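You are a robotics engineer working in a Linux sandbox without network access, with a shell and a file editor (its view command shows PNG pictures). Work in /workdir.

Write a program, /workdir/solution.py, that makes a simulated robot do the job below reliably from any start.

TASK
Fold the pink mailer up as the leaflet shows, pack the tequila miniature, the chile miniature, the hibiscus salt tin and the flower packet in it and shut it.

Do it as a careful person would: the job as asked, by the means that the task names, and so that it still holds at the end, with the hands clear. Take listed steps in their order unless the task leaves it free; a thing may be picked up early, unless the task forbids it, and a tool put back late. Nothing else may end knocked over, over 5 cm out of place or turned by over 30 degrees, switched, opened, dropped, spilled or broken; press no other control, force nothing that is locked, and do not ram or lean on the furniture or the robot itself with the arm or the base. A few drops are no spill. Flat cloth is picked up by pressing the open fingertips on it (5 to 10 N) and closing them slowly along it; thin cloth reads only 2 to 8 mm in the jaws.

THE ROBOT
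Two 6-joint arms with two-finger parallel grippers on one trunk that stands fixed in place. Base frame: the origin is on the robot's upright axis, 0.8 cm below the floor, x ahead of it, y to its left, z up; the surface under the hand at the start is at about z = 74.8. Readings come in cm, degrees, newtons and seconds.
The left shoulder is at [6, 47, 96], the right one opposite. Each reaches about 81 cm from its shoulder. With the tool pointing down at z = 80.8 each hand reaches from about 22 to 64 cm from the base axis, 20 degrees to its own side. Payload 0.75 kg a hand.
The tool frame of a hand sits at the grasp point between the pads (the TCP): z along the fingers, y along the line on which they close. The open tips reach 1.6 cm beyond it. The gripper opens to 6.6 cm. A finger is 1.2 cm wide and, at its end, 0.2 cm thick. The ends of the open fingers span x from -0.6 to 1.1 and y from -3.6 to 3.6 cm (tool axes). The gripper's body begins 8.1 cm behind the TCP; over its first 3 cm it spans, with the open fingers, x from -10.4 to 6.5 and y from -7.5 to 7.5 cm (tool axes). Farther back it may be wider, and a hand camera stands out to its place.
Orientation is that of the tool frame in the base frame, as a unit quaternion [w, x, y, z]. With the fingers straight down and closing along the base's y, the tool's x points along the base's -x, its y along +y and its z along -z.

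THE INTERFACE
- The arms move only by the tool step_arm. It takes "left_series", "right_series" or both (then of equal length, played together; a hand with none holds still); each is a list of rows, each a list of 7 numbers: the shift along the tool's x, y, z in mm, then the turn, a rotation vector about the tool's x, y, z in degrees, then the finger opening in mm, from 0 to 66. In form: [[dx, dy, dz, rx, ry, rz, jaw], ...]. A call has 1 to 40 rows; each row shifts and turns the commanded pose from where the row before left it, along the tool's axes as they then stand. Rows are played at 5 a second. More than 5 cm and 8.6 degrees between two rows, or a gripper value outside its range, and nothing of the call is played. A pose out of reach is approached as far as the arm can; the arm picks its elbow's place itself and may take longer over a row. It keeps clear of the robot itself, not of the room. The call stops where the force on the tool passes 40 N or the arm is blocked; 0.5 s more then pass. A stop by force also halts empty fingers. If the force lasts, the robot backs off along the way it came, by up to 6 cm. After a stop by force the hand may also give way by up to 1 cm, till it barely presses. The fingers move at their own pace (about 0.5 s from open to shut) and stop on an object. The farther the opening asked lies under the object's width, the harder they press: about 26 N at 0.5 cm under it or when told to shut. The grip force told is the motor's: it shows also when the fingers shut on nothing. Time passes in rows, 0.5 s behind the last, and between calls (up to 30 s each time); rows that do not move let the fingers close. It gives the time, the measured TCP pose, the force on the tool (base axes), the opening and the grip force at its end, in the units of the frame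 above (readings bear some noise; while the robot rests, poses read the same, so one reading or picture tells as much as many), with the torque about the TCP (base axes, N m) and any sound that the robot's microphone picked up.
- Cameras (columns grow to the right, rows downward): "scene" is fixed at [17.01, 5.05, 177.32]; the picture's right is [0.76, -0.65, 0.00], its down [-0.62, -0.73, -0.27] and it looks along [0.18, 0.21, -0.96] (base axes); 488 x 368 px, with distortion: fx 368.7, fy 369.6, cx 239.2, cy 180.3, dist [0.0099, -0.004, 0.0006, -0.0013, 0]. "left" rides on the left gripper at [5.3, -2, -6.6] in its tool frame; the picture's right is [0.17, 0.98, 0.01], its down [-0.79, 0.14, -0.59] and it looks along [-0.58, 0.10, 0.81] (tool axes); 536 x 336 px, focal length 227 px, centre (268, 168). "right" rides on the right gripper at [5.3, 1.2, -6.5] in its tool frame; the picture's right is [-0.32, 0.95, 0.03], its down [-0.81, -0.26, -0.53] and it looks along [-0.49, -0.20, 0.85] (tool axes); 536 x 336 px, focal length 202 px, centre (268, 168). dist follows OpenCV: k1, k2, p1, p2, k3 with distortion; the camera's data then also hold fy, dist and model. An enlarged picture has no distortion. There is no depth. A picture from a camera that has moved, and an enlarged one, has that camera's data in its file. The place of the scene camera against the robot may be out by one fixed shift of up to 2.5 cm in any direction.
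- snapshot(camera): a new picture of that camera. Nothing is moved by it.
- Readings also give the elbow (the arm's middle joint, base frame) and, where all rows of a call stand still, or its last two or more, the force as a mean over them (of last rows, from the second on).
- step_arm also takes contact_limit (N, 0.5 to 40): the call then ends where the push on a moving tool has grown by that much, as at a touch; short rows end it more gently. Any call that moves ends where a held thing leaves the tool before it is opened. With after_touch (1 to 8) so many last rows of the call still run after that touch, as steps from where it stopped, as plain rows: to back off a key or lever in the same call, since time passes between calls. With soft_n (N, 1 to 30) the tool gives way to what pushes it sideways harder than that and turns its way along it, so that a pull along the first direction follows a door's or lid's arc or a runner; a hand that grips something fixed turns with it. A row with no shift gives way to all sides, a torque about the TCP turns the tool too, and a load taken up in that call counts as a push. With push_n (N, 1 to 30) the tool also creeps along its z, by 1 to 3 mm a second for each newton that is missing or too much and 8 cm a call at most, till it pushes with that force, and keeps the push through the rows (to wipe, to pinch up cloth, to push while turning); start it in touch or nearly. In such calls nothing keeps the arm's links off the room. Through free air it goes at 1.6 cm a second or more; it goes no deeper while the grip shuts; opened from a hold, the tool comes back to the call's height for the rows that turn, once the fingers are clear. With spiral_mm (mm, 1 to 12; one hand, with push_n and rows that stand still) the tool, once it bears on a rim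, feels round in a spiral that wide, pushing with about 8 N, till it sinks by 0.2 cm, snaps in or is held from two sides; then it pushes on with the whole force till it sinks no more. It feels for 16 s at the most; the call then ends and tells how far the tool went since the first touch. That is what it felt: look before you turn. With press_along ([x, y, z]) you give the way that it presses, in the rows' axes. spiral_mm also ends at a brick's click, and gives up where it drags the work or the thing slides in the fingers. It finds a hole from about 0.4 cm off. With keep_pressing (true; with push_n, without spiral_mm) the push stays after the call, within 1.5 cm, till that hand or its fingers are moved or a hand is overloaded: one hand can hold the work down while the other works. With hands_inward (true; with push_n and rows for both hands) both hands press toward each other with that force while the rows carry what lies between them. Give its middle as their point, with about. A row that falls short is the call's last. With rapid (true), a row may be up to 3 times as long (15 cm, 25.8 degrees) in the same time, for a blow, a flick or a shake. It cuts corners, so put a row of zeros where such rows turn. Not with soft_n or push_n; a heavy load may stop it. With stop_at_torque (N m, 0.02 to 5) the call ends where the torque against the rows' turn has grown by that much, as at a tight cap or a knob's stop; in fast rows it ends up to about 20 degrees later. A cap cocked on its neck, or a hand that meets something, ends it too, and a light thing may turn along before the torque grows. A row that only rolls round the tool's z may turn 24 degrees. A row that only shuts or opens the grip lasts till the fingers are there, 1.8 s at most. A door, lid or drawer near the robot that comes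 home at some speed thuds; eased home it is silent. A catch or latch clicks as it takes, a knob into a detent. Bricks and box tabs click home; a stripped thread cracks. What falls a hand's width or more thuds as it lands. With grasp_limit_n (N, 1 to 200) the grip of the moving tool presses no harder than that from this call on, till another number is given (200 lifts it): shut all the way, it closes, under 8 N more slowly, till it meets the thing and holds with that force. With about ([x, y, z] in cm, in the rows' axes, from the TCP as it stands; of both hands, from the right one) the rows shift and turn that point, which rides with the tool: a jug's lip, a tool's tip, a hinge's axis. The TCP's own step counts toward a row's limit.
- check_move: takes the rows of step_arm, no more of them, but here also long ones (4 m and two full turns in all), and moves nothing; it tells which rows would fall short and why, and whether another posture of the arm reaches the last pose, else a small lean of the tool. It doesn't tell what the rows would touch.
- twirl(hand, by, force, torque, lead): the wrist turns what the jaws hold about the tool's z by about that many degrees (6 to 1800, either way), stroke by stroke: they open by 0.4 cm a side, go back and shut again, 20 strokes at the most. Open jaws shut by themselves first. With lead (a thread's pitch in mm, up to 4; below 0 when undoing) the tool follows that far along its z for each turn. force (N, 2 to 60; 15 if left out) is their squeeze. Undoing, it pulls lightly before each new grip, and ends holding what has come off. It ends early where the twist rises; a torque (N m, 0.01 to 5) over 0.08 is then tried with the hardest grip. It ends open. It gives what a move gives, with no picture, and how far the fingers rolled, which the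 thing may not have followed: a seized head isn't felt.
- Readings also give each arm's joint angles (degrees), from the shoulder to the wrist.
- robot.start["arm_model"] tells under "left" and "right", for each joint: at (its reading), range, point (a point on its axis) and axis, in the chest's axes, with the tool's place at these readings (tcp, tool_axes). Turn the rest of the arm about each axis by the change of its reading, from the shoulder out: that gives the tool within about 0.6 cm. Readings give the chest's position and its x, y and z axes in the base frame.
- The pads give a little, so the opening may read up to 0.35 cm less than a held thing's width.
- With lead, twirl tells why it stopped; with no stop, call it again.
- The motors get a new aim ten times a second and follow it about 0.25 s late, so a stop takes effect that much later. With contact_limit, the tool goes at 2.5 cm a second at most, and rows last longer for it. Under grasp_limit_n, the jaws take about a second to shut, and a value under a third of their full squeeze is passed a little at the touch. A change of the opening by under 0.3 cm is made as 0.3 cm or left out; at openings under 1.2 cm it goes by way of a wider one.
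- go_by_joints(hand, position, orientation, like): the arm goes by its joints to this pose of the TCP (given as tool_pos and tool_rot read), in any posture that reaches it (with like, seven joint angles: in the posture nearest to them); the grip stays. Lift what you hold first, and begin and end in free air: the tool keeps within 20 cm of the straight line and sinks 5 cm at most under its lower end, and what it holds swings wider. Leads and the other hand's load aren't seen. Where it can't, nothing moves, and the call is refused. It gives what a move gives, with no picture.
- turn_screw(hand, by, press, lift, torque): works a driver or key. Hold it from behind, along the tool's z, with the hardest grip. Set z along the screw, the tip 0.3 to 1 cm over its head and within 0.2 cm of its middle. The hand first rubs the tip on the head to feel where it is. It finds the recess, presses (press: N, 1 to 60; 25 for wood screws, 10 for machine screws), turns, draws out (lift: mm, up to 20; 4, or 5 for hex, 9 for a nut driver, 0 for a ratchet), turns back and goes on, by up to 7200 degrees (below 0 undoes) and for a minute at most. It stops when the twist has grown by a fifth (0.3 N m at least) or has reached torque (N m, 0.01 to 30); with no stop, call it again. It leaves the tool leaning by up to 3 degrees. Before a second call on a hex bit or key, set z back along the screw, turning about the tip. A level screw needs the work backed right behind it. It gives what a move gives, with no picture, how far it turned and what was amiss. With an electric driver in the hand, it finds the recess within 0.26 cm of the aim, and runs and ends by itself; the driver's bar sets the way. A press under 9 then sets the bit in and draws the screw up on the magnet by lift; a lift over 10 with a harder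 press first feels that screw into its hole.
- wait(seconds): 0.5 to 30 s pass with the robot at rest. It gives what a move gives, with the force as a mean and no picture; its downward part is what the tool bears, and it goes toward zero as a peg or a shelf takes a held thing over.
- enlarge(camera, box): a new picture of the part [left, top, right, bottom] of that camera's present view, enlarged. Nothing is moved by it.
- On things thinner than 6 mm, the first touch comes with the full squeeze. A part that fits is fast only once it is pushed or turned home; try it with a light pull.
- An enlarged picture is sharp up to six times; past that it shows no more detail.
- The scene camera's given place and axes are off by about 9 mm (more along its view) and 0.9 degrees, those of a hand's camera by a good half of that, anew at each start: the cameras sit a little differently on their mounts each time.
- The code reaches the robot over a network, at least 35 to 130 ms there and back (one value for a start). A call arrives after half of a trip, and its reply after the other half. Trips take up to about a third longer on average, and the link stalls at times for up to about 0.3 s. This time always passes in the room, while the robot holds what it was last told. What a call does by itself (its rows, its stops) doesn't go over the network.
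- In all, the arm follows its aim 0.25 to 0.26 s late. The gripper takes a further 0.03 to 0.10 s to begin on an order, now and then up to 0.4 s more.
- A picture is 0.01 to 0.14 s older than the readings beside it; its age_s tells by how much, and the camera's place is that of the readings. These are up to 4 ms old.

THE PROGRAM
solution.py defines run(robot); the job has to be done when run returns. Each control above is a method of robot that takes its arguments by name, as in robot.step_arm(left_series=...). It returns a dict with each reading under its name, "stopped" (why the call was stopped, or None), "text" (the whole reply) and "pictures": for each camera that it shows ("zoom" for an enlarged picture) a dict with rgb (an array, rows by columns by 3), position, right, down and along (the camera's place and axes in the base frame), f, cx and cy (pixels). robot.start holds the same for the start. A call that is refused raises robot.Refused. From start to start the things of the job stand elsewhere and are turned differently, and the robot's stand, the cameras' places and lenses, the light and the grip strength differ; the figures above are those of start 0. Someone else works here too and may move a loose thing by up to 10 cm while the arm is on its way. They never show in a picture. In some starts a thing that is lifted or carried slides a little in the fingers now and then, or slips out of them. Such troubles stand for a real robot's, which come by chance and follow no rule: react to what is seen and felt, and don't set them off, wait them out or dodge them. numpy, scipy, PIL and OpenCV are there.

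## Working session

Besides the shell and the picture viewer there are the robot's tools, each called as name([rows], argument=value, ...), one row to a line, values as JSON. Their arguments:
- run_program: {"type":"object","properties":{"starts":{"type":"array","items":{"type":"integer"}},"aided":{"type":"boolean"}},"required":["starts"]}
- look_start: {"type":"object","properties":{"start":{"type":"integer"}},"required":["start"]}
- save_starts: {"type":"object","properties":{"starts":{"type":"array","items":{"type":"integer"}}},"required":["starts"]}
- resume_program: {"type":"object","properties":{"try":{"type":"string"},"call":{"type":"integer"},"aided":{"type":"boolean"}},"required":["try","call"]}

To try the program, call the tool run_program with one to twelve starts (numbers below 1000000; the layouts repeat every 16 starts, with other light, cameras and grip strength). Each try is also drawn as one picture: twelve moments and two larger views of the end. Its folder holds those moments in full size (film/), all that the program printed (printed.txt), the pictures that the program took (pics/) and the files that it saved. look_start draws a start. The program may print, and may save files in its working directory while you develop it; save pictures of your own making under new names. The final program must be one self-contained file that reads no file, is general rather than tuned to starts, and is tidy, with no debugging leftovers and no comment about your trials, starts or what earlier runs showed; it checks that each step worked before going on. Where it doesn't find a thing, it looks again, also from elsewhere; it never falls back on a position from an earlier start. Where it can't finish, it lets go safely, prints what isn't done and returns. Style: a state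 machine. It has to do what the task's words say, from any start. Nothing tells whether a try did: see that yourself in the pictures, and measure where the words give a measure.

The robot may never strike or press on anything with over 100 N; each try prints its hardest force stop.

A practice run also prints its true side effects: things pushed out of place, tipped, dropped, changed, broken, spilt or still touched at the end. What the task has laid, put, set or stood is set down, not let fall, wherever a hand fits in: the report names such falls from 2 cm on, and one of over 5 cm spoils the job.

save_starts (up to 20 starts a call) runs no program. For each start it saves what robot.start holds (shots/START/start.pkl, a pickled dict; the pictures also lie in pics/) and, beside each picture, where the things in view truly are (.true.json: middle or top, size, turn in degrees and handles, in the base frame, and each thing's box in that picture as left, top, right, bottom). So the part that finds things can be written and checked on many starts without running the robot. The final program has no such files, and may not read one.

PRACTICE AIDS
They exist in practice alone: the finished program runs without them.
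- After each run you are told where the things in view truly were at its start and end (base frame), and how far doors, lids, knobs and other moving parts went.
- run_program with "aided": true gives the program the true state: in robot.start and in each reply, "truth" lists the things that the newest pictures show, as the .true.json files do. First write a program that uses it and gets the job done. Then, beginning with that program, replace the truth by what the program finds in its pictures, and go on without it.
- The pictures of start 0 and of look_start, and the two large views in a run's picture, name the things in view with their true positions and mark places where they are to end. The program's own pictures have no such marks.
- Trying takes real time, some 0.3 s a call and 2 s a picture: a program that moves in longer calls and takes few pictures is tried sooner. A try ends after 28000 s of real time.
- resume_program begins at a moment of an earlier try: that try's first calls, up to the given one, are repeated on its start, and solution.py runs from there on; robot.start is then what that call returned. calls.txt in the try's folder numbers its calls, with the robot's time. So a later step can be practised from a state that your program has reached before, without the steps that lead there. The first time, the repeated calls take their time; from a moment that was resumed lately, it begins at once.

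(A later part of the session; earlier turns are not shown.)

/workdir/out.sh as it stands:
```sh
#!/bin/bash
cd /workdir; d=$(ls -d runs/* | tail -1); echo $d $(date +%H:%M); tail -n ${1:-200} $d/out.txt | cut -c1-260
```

```bash
cd /workdir && ./out.sh 70 | sed 's/l \[-4[^]]*\] e\[[^]]*\]//' | grep -v "land\|edge \[\|seat"; ./sheet.py last -24: 6 300
```

```text
runs/046_start9 03:36
[148 295s] idle: l [-8.5 33.2 30.6] e[-0.2 -0.   0.1] r [ -3.6 -33.8  33.4] e[-0.1 -0.3  0.1] | BW=82 FW=84 LID=-3 TF=-1 | [34.9, 9.4, 74.4] -12.0 0
clamp 0.2
[155 306s] clamped: l [-3.  -6.2  2.8] e[-0.   0.1 -0.2] r [ -3.6 -33.8  33.5] e[-0.1 -0.3  0.2] | BW=82 FW=84 LID=-3 | [34.9, 9.4, 74.4] -12.0 0
[157 308s] carried: l [-3.  -6.   2.8] e[-0.   0.4 -0.2] r [ 17.9 -28.3  33.5] e[ 0.1 -0.3  0.2] | BW=81 FW=83 LID=-3 | [34.6, 9.1, 74.4] -49.0 0
[159 312s] carried: l [-3.1 -6.5  3. ] e[-0.1  0.1 -0. ] r [ 31.9 -10.2  33.5] e[ 0.3 -0.1  0.2] | BW=81 FW=83 LID=-3 | [34.1, 9.0, 74.5] -90.0 1
[163 316s] see: l [-3.3 -6.9  7.8] e[-0.4 -0.1 -0.1] r [32.  -9.9 33.5] e[ 0.3 -0.1  0.2] | BW=80 FW=83 LID=-3 | [34.1, 9.0, 74.4] -90.0 0
clamp 0.2
[172 328s] anchored:  r [32.  -9.9 33.5] e[ 0.3 -0.1  0.2] | BW=79 FW=89 LID=-3 | [34.1, 9.0, 74.4] -90.0 0
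=== ears at call 172, 328s, cpu 1
[175 337s] front ear:  r [12.7 -2.6  3.2] e[-0.3 -0.1  0.2] | BW=79 FW=90 RFE=61 | [34.2, 9.0, 74.4] -90.0 0
[178 346s] back ear:  r [12.6  2.2  3. ] e[-0.4 -0.3  0. ] | FW=90 RBE=60 RFE=61 | [34.2, 9.0, 74.4] -90.0 0
[181 348s] both:  r [ 7.  -0.4  3.2] e[-0.3 -0.6  0.2] | BW=75 FW=90 RBE=129 RFE=145 | [34.2, 9.0, 74.4] -90.0 0
[185 366s] ears:  r [13.7 -0.   3. ] e[-0.3 -0.2  0. ] | FW=90 RBE=77 RFE=87 | [34.2, 9.0, 74.4] -90.0 0
=== side at call 185, 366s, cpu 1
  up [4.46 5.83] -0.76
[196 383s] scooped:  r [23.9 -1.2  3.2] e[-0.3 -0.2  0.2] | BW=74 FW=90 RFE=87 | [34.1, 9.0, 74.4] -90.0 0
edge at [22.7   0.    0.06]
  up [4.04 5.7 ] -0.68
[206 396s] scooped:  r [22.3 -1.   3.4] e[-0.2 -0.   0.1] | BW=74 FW=90 RBE=77 RFE=87 RIW=22 RWT=3 | [34.2, 9.0, 74.4] -89.0 0
edge at [22.08  0.    2.57]
[209 400s] pre:  r [24.2 -1.5  2.3] e[-0.3 -0.3  0.3] | BW=74 FW=90 RFE=87 RIW=22 RWT=3 | [34.2, 9.0, 74.4] -89.0 0
[212 402s] 0:  r [22.2 -1.3  0.2] e[ 0.7 -0.1  0.1] | BW=74 FW=90 RBE=77 RFE=87 RIW=22 RWT=2 | [34.2, 9.1, 74.4] -89.0 0
[215 403s] 8:  r [21.1 -1.   1.7] e[0.1 0.2 0.1] | BW=74 FW=90 RBE=77 RFE=87 RIW=33 RWT=8 | [34.3, 9.1, 74.4] -89.0 0
[218 404s] 16:  r [20.2 -1.4  3.2] e[-0.2 -0.2  0.1] | BW=74 FW=90 RBE=77 RFE=87 RIW=36 ROW=5 RWT=9 | [34.3, 9.1, 74.4] -89.0 0
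[221 406s] 24:  r [19.5 -1.3  4.4] e[-0.  -0.1 -0. ] | BW=74 FW=90 RBE=77 RFE=87 RIW=37 ROW=10 RWT=10 | [34.3, 9.1, 74.4] -89.0 0
[224 407s] 35:  r [18.7 -1.3  6.1] e[ 0.1 -0.1 -0.1] | BW=74 FW=90 RBE=77 RFE=87 RIW=38 ROW=18 RWT=11 | [34.3, 9.1, 74.4] -89.0 0
[227 409s] 50:  r [17.  -1.3  8.1] e[ 0.3 -0.1 -0.1] | FW=90 RBE=77 RFE=87 RIW=42 ROW=29 RWT=12 | [34.3, 9.1, 74.4] -89.0 0
[230 413s] 100:  r [ 8.3 -1.2 10.6] e[0.3 0.  0. ] | FW=90 RBE=85 RFE=89 RIW=41 ROW=78 RWT=12 | [34.3, 9.1, 74.4] -89.0 0
[233 420s] 180:  r [ 7.7 -0.9  6.4] e[-0.1  0.1  0. ] | BW=74 FW=90 RBE=88 RFE=89 RIW=84 ROW=86 RWT=15 | [34.3, 9.1, 74.4] -89.0 0
[236 422s] 235:  r [ 8.1 -0.9  3.2] e[-0.6  0.1  0.8] | BW=75 FW=90 RBE=90 RFE=90 RIW=119 ROW=90 RWT=15 | [34.3, 9.1, 74.4] -89.0 0
[239 423s] 250:  r [ 8.2 -0.9  3. ] e[-1.   0.1  1.2] | BW=75 FW=90 RBE=90 RFE=90 RIW=118 ROW=90 RWT=22 | [34.3, 9.1, 74.4] -89.0 0
[242 425s] pinched:  r [ 8.5 -0.9  3. ] e[-1.   0.1  1.7] | BW=76 FW=90 RBE=89 RFE=90 RIW=116 ROW=90 RWT=28 | [34.3, 9.1, 74.4] -89.0 0
3.12
   >> 243 stopped in row 7 (right hand): the held thing left the tool; the commanded pose is now the measured one
Traceback (most recent call last):
  File "solution.py", line 799, in run
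    robot.job=j; experiment(j,name)
                 ~~~~~~~~~~^^^^^^^^
  File "solution.py", line 859, in experiment
    name=globals()['s_'+name](j); keep(j,name)
  File "solution.py", line 907, in s_side
    side(j,j.right); return 'swap'
    ~~~~^^^^^^^^^^^
  File "solution.py", line 905, in side
    j.trace(A,K(9.5,1.3,90,3,-90),K(9.5,8,90,3,-90)); j.look(tag='done',cams=C)
    ~~~~~~~^^^^^^^^^^^^^^^^^^^^^^^^^^^^^^^^^^^^^^^^^
  File "solution.py", line 650, in trace
    self.play({arm: self.rows(arm, keys, finger, step)}, **options)
    ~~~~~~~~~^^^^^^^^^^^^^^^^^^^^^^^^^^^^^^^^^^^^^^^^^^^^^^^^^^^^^^
  File "solution.py", line 274, in play
    raise Trouble(reply['stopped'])
<run_path>.Trouble: stopped in row 7 (right hand): the held thing left the tool; the commanded pose is now the measured one

/workdir/runs/046_start9 39
```

View /workdir/v/a.png

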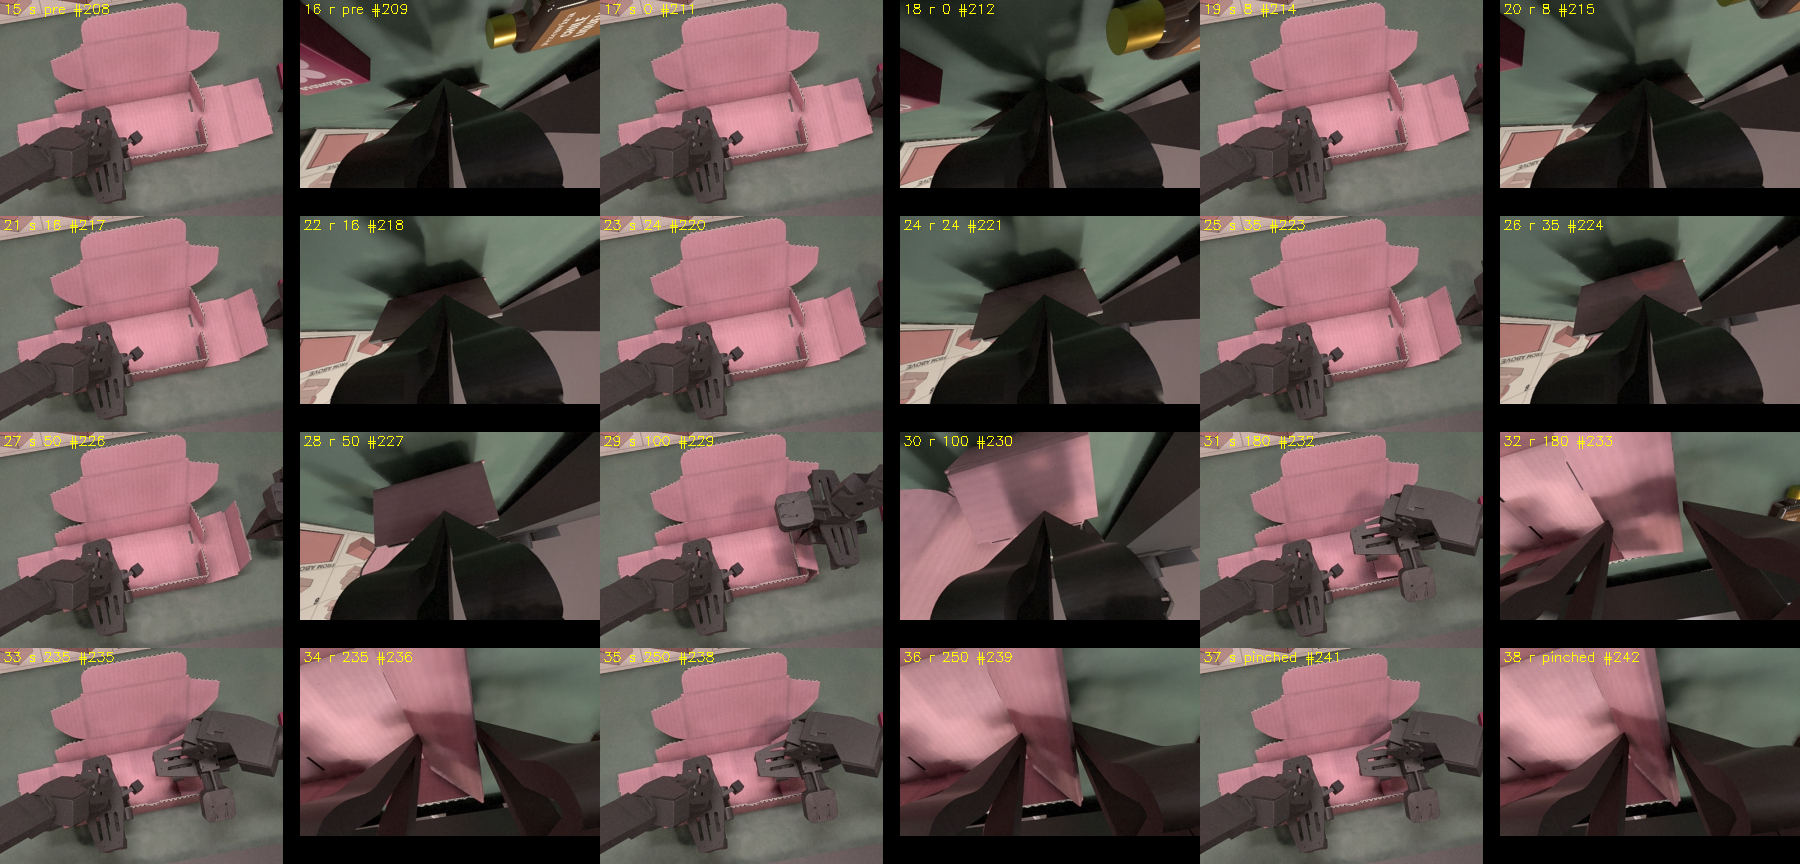

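```bash
cd /workdir && cat src/10_geometry.py src/20_arms.py src/25_mailer.py
```

```text
import math

import cv2
import numpy as np
from scipy.optimize import least_squares
from scipy.spatial.transform import Rotation

# ---------------------------------------------------------------- geometry (cm, degrees)

HANDS = ('left', 'right')
X, Y, Z = np.eye(3)
inv = np.linalg.inv
norm = np.linalg.norm


class Trouble(Exception):
    """A step could not be carried out."""


def vec(*v):
    return np.array(v, float)


def unit(v):
    return np.asarray(v, float) / norm(v)


def sin(deg):
    return np.sin(np.radians(deg))


def cos(deg):
    return np.cos(np.radians(deg))


def heading(v):
    return math.degrees(math.atan2(v[1], v[0]))


def wrap(deg, period=360):
    return (deg + period / 2) % period - period / 2


def rot(turn):
    """Rotation matrix of a rotation vector."""
    return cv2.Rodrigues(np.radians(np.asarray(turn, float)))[0]


def turn_of(R):
    return np.degrees(Rotation.from_matrix(R).as_rotvec())


def pose(p=(0, 0, 0), R=np.eye(3)):
    T = np.eye(4)
    T[:3, :3], T[:3, 3] = R, p
    return T


def flat_pose(x, y, z, yaw):
    return pose((x, y, z), rot(Z * yaw))


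def twist(x):
    return pose(x[:3], rot(x[3:6]))


def untwist(T):
    return np.r_[T[:3, 3], turn_of(T[:3, :3])]


def apply(T, points):
    return np.asarray(points, float) @ T[:3, :3].T + T[:3, 3]


def shifted(T, by):
    return pose(T[:3, 3] + by, T[:3, :3])


def between(A, B, step, turn):
    """Poses after A up to B, at most step cm and turn degrees apart."""
    d, w = B[:3, 3] - A[:3, 3], turn_of(A[:3, :3].T @ B[:3, :3])
    n = max(1, math.ceil(norm(d) / step), math.ceil(norm(w) / turn))
    return [pose(A[:3, 3] + d * t, A[:3, :3] @ rot(w * t)) for t in np.arange(1, n + 1) / n]


def orthonormal(M):
    u, _, v = np.linalg.svd(M)
    return u @ v


class Chain:
    """Kinematics of one arm, from its six joints to the point between the fingertips."""

    USED = [0, 1, 3, 4, 5, 6]
    TIP = pose((0.25, 0, 1.6))

    def __init__(self, model, chest):
        self.at = np.array(model['at'])[self.USED]
        self.low, self.high = (np.array(model['range'])[self.USED] + [3, -3]).T
        self.points = np.array(model['point'])[self.USED] + chest
        self.axes = np.array([unit(a) for a in np.array(model['axis'])[self.USED]])
        self.end = pose(model['tcp'] + chest, orthonormal(np.array(model['tool_axes']).T)) @ self.TIP

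    def links(self, q):
        R, p, axes, points = np.eye(3), np.zeros(3), [], []
        for axis, point, angle in zip(self.axes, self.points, q - self.at):
            axes.append(R @ axis)
            points.append(R @ point + p)
            R = R @ rot(axis * angle)
            p = points[-1] - R @ point
        return pose(p, R) @ self.end, np.array(axes), np.array(points)

    def fk(self, q):
        return self.links(q)[0]

    def ik(self, T, q):
        """Joint angles near q that reach T, and what they miss it by."""
        for _ in range(30):
            F, axes, points = self.links(q)
            miss = np.r_[T[:3, 3] - F[:3, 3], 20 * cv2.Rodrigues(T[:3, :3] @ F[:3, :3].T)[0][:, 0]]
            if norm(miss) < 0.005:
                break
            J = np.vstack([np.cross(axes, F[:3, 3] - points).T, 20 * axes.T])
            step = np.degrees(J.T @ np.linalg.solve(J @ J.T + 0.2 * np.eye(6), miss))
            q = np.clip(q + step * min(1, 25 / abs(step).max()), self.low, self.high)
        return q, norm(miss)


# ---------------------------------------------------------------- the arms

DOWN = np.diag([-1.0, 1.0, -1.0])
FREE = np.zeros(3)
STIFFNESS = vec(65, 350, 300, 50, 70, 15)    # N m per radian
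REST = {'left': vec(8, -15, 105, 0, 88, 0), 'right': vec(52, -15, 100, 0, 88, 0)}

# Balls (x, y, z, radius) that fill a finger and the rest of a hand, from the point between the fingertips.
FINGER = np.array([(side * x, y, z, r) for side in (-1, 1) for x, y, z, r in (
    (0.3, 0.2, -0.3, 0.3), (0.5, 0.4, -1.2, 0.5), (0.75, 0.7, -2.5, 0.7), (1.1, 1.1, -4.1, 0.9), (1.5, 1.4, -6, 1.1), (1.8, 1.3, -8, 1.3))])
PALM = np.array([(x, y, -11.2, 1.7) for x in (-1.9, 1.6) for y in (-6, -3, 0, 3, 6)]
                + [(-5, 0, -14, 2), (-8.4, 0, -13, 2.7), (-10.2, 0, -14.8, 2.6), (0, 0, -15, 3.6), (0, 0, -18.5, 3.2)])
LENS = np.array([(0, 0, -0.5, 1.4), (-0.5, 0, -3, 1.8)])


class Arm:
    """One arm: its calibration, what it was last told and where it is."""

    def __init__(self, hand, start):
        self.hand = hand
        self.side = -1 if hand == 'left' else 1
        self.chain = Chain(start['arm_model'][hand], np.array(start['chest position']))
        self.shoulder = self.chain.points[1]
        self.offset = np.zeros(6)                             # true joint angles less read ones
        self.mount_error = np.zeros(6)
        self.play = vec(0.25, 0.62, 0.42, 0.22, 0.15, 0.3)    # how far friction holds a joint back
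        self.bias = vec(0, -0.3, 0.05, 0.1, -0.1, -0.05)      # how far it sags
        self.lead = np.zeros(6)                               # share of the play taken up, -1 to 1
        self.push = FREE
        self.jaw = 6.6
        self.read(start)
        self.mount = inv(self.chain.fk(self.q)) @ camera_pose(start['pictures'][hand])
        self.resync()

    def read(self, reply):
        w, x, y, z = reply[self.hand + '_tool_rot']
        self.reading = pose(reply[self.hand + '_tool_pos'], Rotation.from_quat([x, y, z, w]).as_matrix())
        self.q = self.chain.ik(self.reading @ Chain.TIP, np.array(reply[self.hand + '_joint angles'])[Chain.USED])[0]
        self.opening = reply[self.hand + '_opening']
        self.force = np.array(reply[self.hand + '_contact_force'])

    def resync(self):
        self.told, self.goal = self.reading, self.q + self.offset
        self.lead, self.push = np.zeros(6), FREE

    @property
    def tip(self):
        return self.chain.fk(self.q + self.offset)

    @property
    def aim(self):
        return self.chain.fk(self.goal)

    def camera(self, picture, q=None):
        q = self.q if q is None else q
        return self.chain.fk(q + self.offset) @ inv(self.chain.fk(q)) @ camera_pose(picture) @ twist(self.mount_error)

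    def balls(self, q, jaw):
        """Centres and radii of balls that fill the fingers, the hand and the arm."""
        F, _, joints = self.chain.links(q)
        finger = FINGER + [0, jaw / 2, 0, 0]
        hand = np.vstack([finger, finger * [1, -1, 1, 1], PALM, LENS + [*self.mount[:3, 3], 0]])
        limbs = np.vstack([np.linspace(joints[4], joints[2], 8), np.linspace(joints[2], joints[1], 7)[1:5]])
        return np.vstack([apply(F, hand[:, :3]), limbs]), np.r_[hand[:, 3], np.full(len(limbs), 3.4)]

    def strain(self, q):
        """How far beyond q the joints must be told to go for the tip to push with self.push."""
        F, axes, points = self.chain.links(q)
        return np.degrees(np.cross(axes, F[:3, 3] - points) @ self.push / 100 / STIFFNESS)

    def solve(self, T):
        """Joint angles for T with the elbow up and the wrist bent its usual way, or None."""
        q = vec(self.side * heading(T[:3, 3] - 21 * T[:3, 2] - self.shoulder), 20, 90, 0, 60, 0)
        for forearm in (0, 100, -100):
            q[3], q[5] = forearm, 0
            roll = np.clip(self.side * heading(self.chain.fk(q)[:3, :3].T @ T[:3, 0]), -160, 160)
            for q[5] in (roll, -roll):
                solution, miss = self.chain.ik(T, q)
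                if miss < 0.05 and solution[4] > 0:
                    return solution
        return None

    def line(self, poses, jaw=None, step=1.0, turn=6.0, after=None, push=FREE):
        """Rows (joint angles, opening, push) that take the tip straight from pose to pose."""
        q, opening = after[-1][:2] if after else (self.goal, self.jaw)
        rows, at = list(after or []), self.chain.fk(q)
        for T in poses:
            for S in between(at, T, step, turn):
                q, miss = self.chain.ik(S, q)
                if miss > 0.3:
                    raise Trouble('the %s hand cannot reach %s' % (self.hand, np.round(S[:3, 3], 1)))
                rows.append((q, opening if jaw is None else jaw, push))
            at = T
        return rows

    def swing(self, q, jaw=None, after=None):
        """Rows that take the joints evenly to q."""
        q0, opening = after[-1][:2] if after else (self.goal, self.jaw)
        marks = [self.chain.fk(q0 + (q - q0) * t) for t in np.linspace(0, 1, 9)]
        steps = np.array([untwist(inv(a) @ b) for a, b in zip(marks, marks[1:])])
        n = max(1, math.ceil(8 * max(norm(steps[:, :3], axis=1).max() / 3, norm(steps[:, 3:], axis=1).max() / 7.5)))
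        return list(after or []) + [(q0 + (q - q0) * t, opening if jaw is None else jaw, FREE) for t in np.arange(1, n + 1) / n]

    def targets(self, rows):
        """The poses to ask for so that friction and sag leave the joints on the rows."""
        out = []
        for q, jaw, push in rows:
            self.lead = np.clip(self.lead + 5 * (q - self.goal) / self.play, np.minimum(-1, self.lead), np.maximum(1, self.lead))
            self.goal, self.jaw, self.push = q, jaw, push
            out.append((self.chain.fk(q - self.offset + self.bias + self.lead * self.play + self.strain(q)) @ inv(Chain.TIP), jaw))
        return out


class Body:
    """Both arms and the link to the robot."""

    def __init__(self, robot):
        self.robot = robot
        self.left, self.right = self.arms = [Arm(hand, robot.start) for hand in HANDS]
        self.heard = ''

    def take(self, reply):
        for arm in self.arms:
            arm.read(reply)
        self.heard += reply['text']

    def play(self, plan, **options):
        """Play {arm: rows} together."""
        count = max(len(rows) for rows in plan.values())
        targets = {arm: arm.targets(rows + rows[-1:] * (count - len(rows))) for arm, rows in plan.items()}
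        series = {arm: [] for arm in plan}
        for i in range(count):
            parts = max(len(between(arm.told, targets[arm][i][0], 4.8, 8.4)) for arm in plan)
            for arm in plan:
                T, jaw = targets[arm][i]
                for left in range(parts, 0, -1):
                    step = untwist(inv(arm.told) @ T) / left
                    arm.told = arm.told @ twist(step)
                    series[arm].append([float(v) for v in (*step[:3] * 10, *step[3:], min(66, max(0, jaw * 10)))])
        for first in range(0, len(next(iter(series.values()))), 40):
            reply = self.robot.step_arm(**{arm.hand + '_series': rows[first:first + 40] for arm, rows in series.items()}, **options)
            self.take(reply)
            if reply['stopped']:
                for arm in self.arms:
                    arm.resync()
                raise Trouble(reply['stopped'])

    def move(self, arm, *poses, jaw=None, step=1.0, turn=6.0, push=FREE, **options):
        self.play({arm: arm.line(poses, jaw, step, turn, push=push)}, **options)

    def grip(self, arm, jaw, **options):
        self.play({arm: [(arm.goal, jaw, arm.push)] * 2}, **options)

    def settle(self, arm):
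        """In free air: make good what friction has kept the joints from doing."""
        for _ in range(3):
            if norm(arm.tip[:3, 3] - arm.aim[:3, 3]) < 0.15:
                break
            miss = (arm.goal - arm.offset - arm.q) / arm.play
            onward = np.clip(arm.lead + 0.8 * miss, -1.8, 1.8)
            arm.lead = np.where(miss * arm.lead > 0, onward, np.clip(arm.lead + 5 * miss, -1, 1))
            self.play({arm: [(arm.goal, arm.jaw, FREE)]})

    def rest(self, *arms):
        self.play({arm: arm.swing(REST[arm.hand]) for arm in arms or self.arms})

    def picture(self, camera):
        return self.robot.snapshot(camera=camera)['pictures'][camera]


# ---------------------------------------------------------------- the mailer
# Mailer frame: origin on the middle of the floor's upper face, x to the right wall, y to the lid, z up.

CARD = 0.3


class Panel:
    """A flat part of the blank, creased to its parent at `crease` cm along `way` from the floor's middle."""

    def __init__(self, parent, way, crease, corners):
        self.parent, self.way = parent, way
        self.pivot, self.axis = crease * way - CARD / 2 * Z, np.cross(way, Z)
        self.corners = np.array(corners, float)
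        if cv2.contourArea(self.corners.astype(np.float32), oriented=True) < 0:
            self.corners = self.corners[::-1]
        hull = cv2.convexHull(self.corners.astype(np.float32))[:, 0].astype(float)
        sides = np.roll(hull, -1, 0) - hull
        self.normals = sides[:, ::-1] * [1, -1] / norm(sides, axis=1)[:, None]
        self.limits = (self.normals * hull).sum(1)

    def fold(self, angle):
        R = rot(self.axis * angle)
        return pose(self.pivot - R @ self.pivot, R)

    def beside(self, points):
        """How far outside the panel's outline points lie; below 0 inside it."""
        return (points[..., :2] @ self.normals.T - self.limits).max(-1)


def cut_blank():
    def across(half):
        return half + [(-x, y) for x, y in half[::-1] if x]

    def along(half):
        return half + [(x, -y) for x, y in half[::-1]]

    panels = {
        'floor': Panel(None, X, 0, across([(9.87, -5.9), (9.87, 5.9)])),
        'front wall': Panel('floor', -Y, 5.9, across([(0, -10.97), (0.55, -11.12), (0.97, -11.55), (1.12, -12.08), (9.6, -12.08), (9.6, -5.9)])),
        'back wall': Panel('floor', Y, 5.9, across([(9.6, 5.9), (9.6, 12.1)])),
        'lid': Panel('back wall', Y, 11.98, across([(8.8, 11.98), (8.8, 23.55)])),
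        'tuck flap': Panel('lid', Y, 23.46, across([(8.33, 23.46), (8.33, 27), (8.15, 27.9), (7.6, 28.6), (7.1, 28.95), (6.2, 29.2)]))}
    ear = np.array([(9.5, 6.3), (14.72, 6.3), (15.1, 6.7), (15.1, 10.3), (12.58, 11.72), (9.5, 11.9)])
    wing = [(8.7, 12.43), (9.65, 12.58), (10.3, 12.87), (11.38, 13.63), (12.3, 14.62), (13.22, 15.92), (14.02, 17.27), (14.02, 21.15), (8.7, 23.1)]
    inner = along([(22.7, 1.95), (23, 2.2), (23, 4.08), (22.7, 4.32), (22.7, 5.37), (16.62, 5.66)])
    for hand, side in zip(HANDS, (-1, 1)):
        for name, parent, crease, corners in (
                ('front ear', 'front wall', 9.5, ear * [1, -1]), ('back ear', 'back wall', 9.5, ear), ('lid wing', 'lid', 8.7, wing),
                ('outer wall', 'floor', 9.87, along([(16.05, 6.1), (9.87, 6.1)])),
                ('wall top', hand + ' outer wall', 15.93, along([(16.7, 5.67), (15.93, 5.67)])),
                ('inner wall', hand + ' wall top', 16.62, inner)):
            panels[hand + ' ' + name] = Panel(parent, side * X, crease, np.array(corners) * [side, 1])
    return panels


PANELS = cut_blank()


class Mailer:
    """Where the mailer lies and how far each crease is bent."""

    def __init__(self, place, angles=None):
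        self.place = place
        self.angles = {**dict.fromkeys(PANELS, 0.0), **(angles or {})}
        self.frames = {None: place}
        for name, panel in PANELS.items():
            self.frames[name] = self.frames[panel.parent] @ panel.fold(self.angles[name])
        del self.frames[None]
        self.inverses = inv(np.array(list(self.frames.values())))

    def moved(self, place):
        return Mailer(place, self.angles)

    def bent(self, angles):
        return Mailer(self.place, {**self.angles, **angles})

    def local(self, points):
        """The points in each panel's own flat frame."""
        return points @ self.inverses[:, :3, :3].transpose(0, 2, 1) + self.inverses[:, None, :3, 3]

    def distances(self, points):
        """From each panel to each point."""
        local = self.local(points)
        beside = np.array([panel.beside(p) for panel, p in zip(PANELS.values(), local)])
        return np.hypot(np.maximum(beside, 0), np.maximum(abs(local[..., 2] + CARD / 2) - CARD / 2, 0))
```

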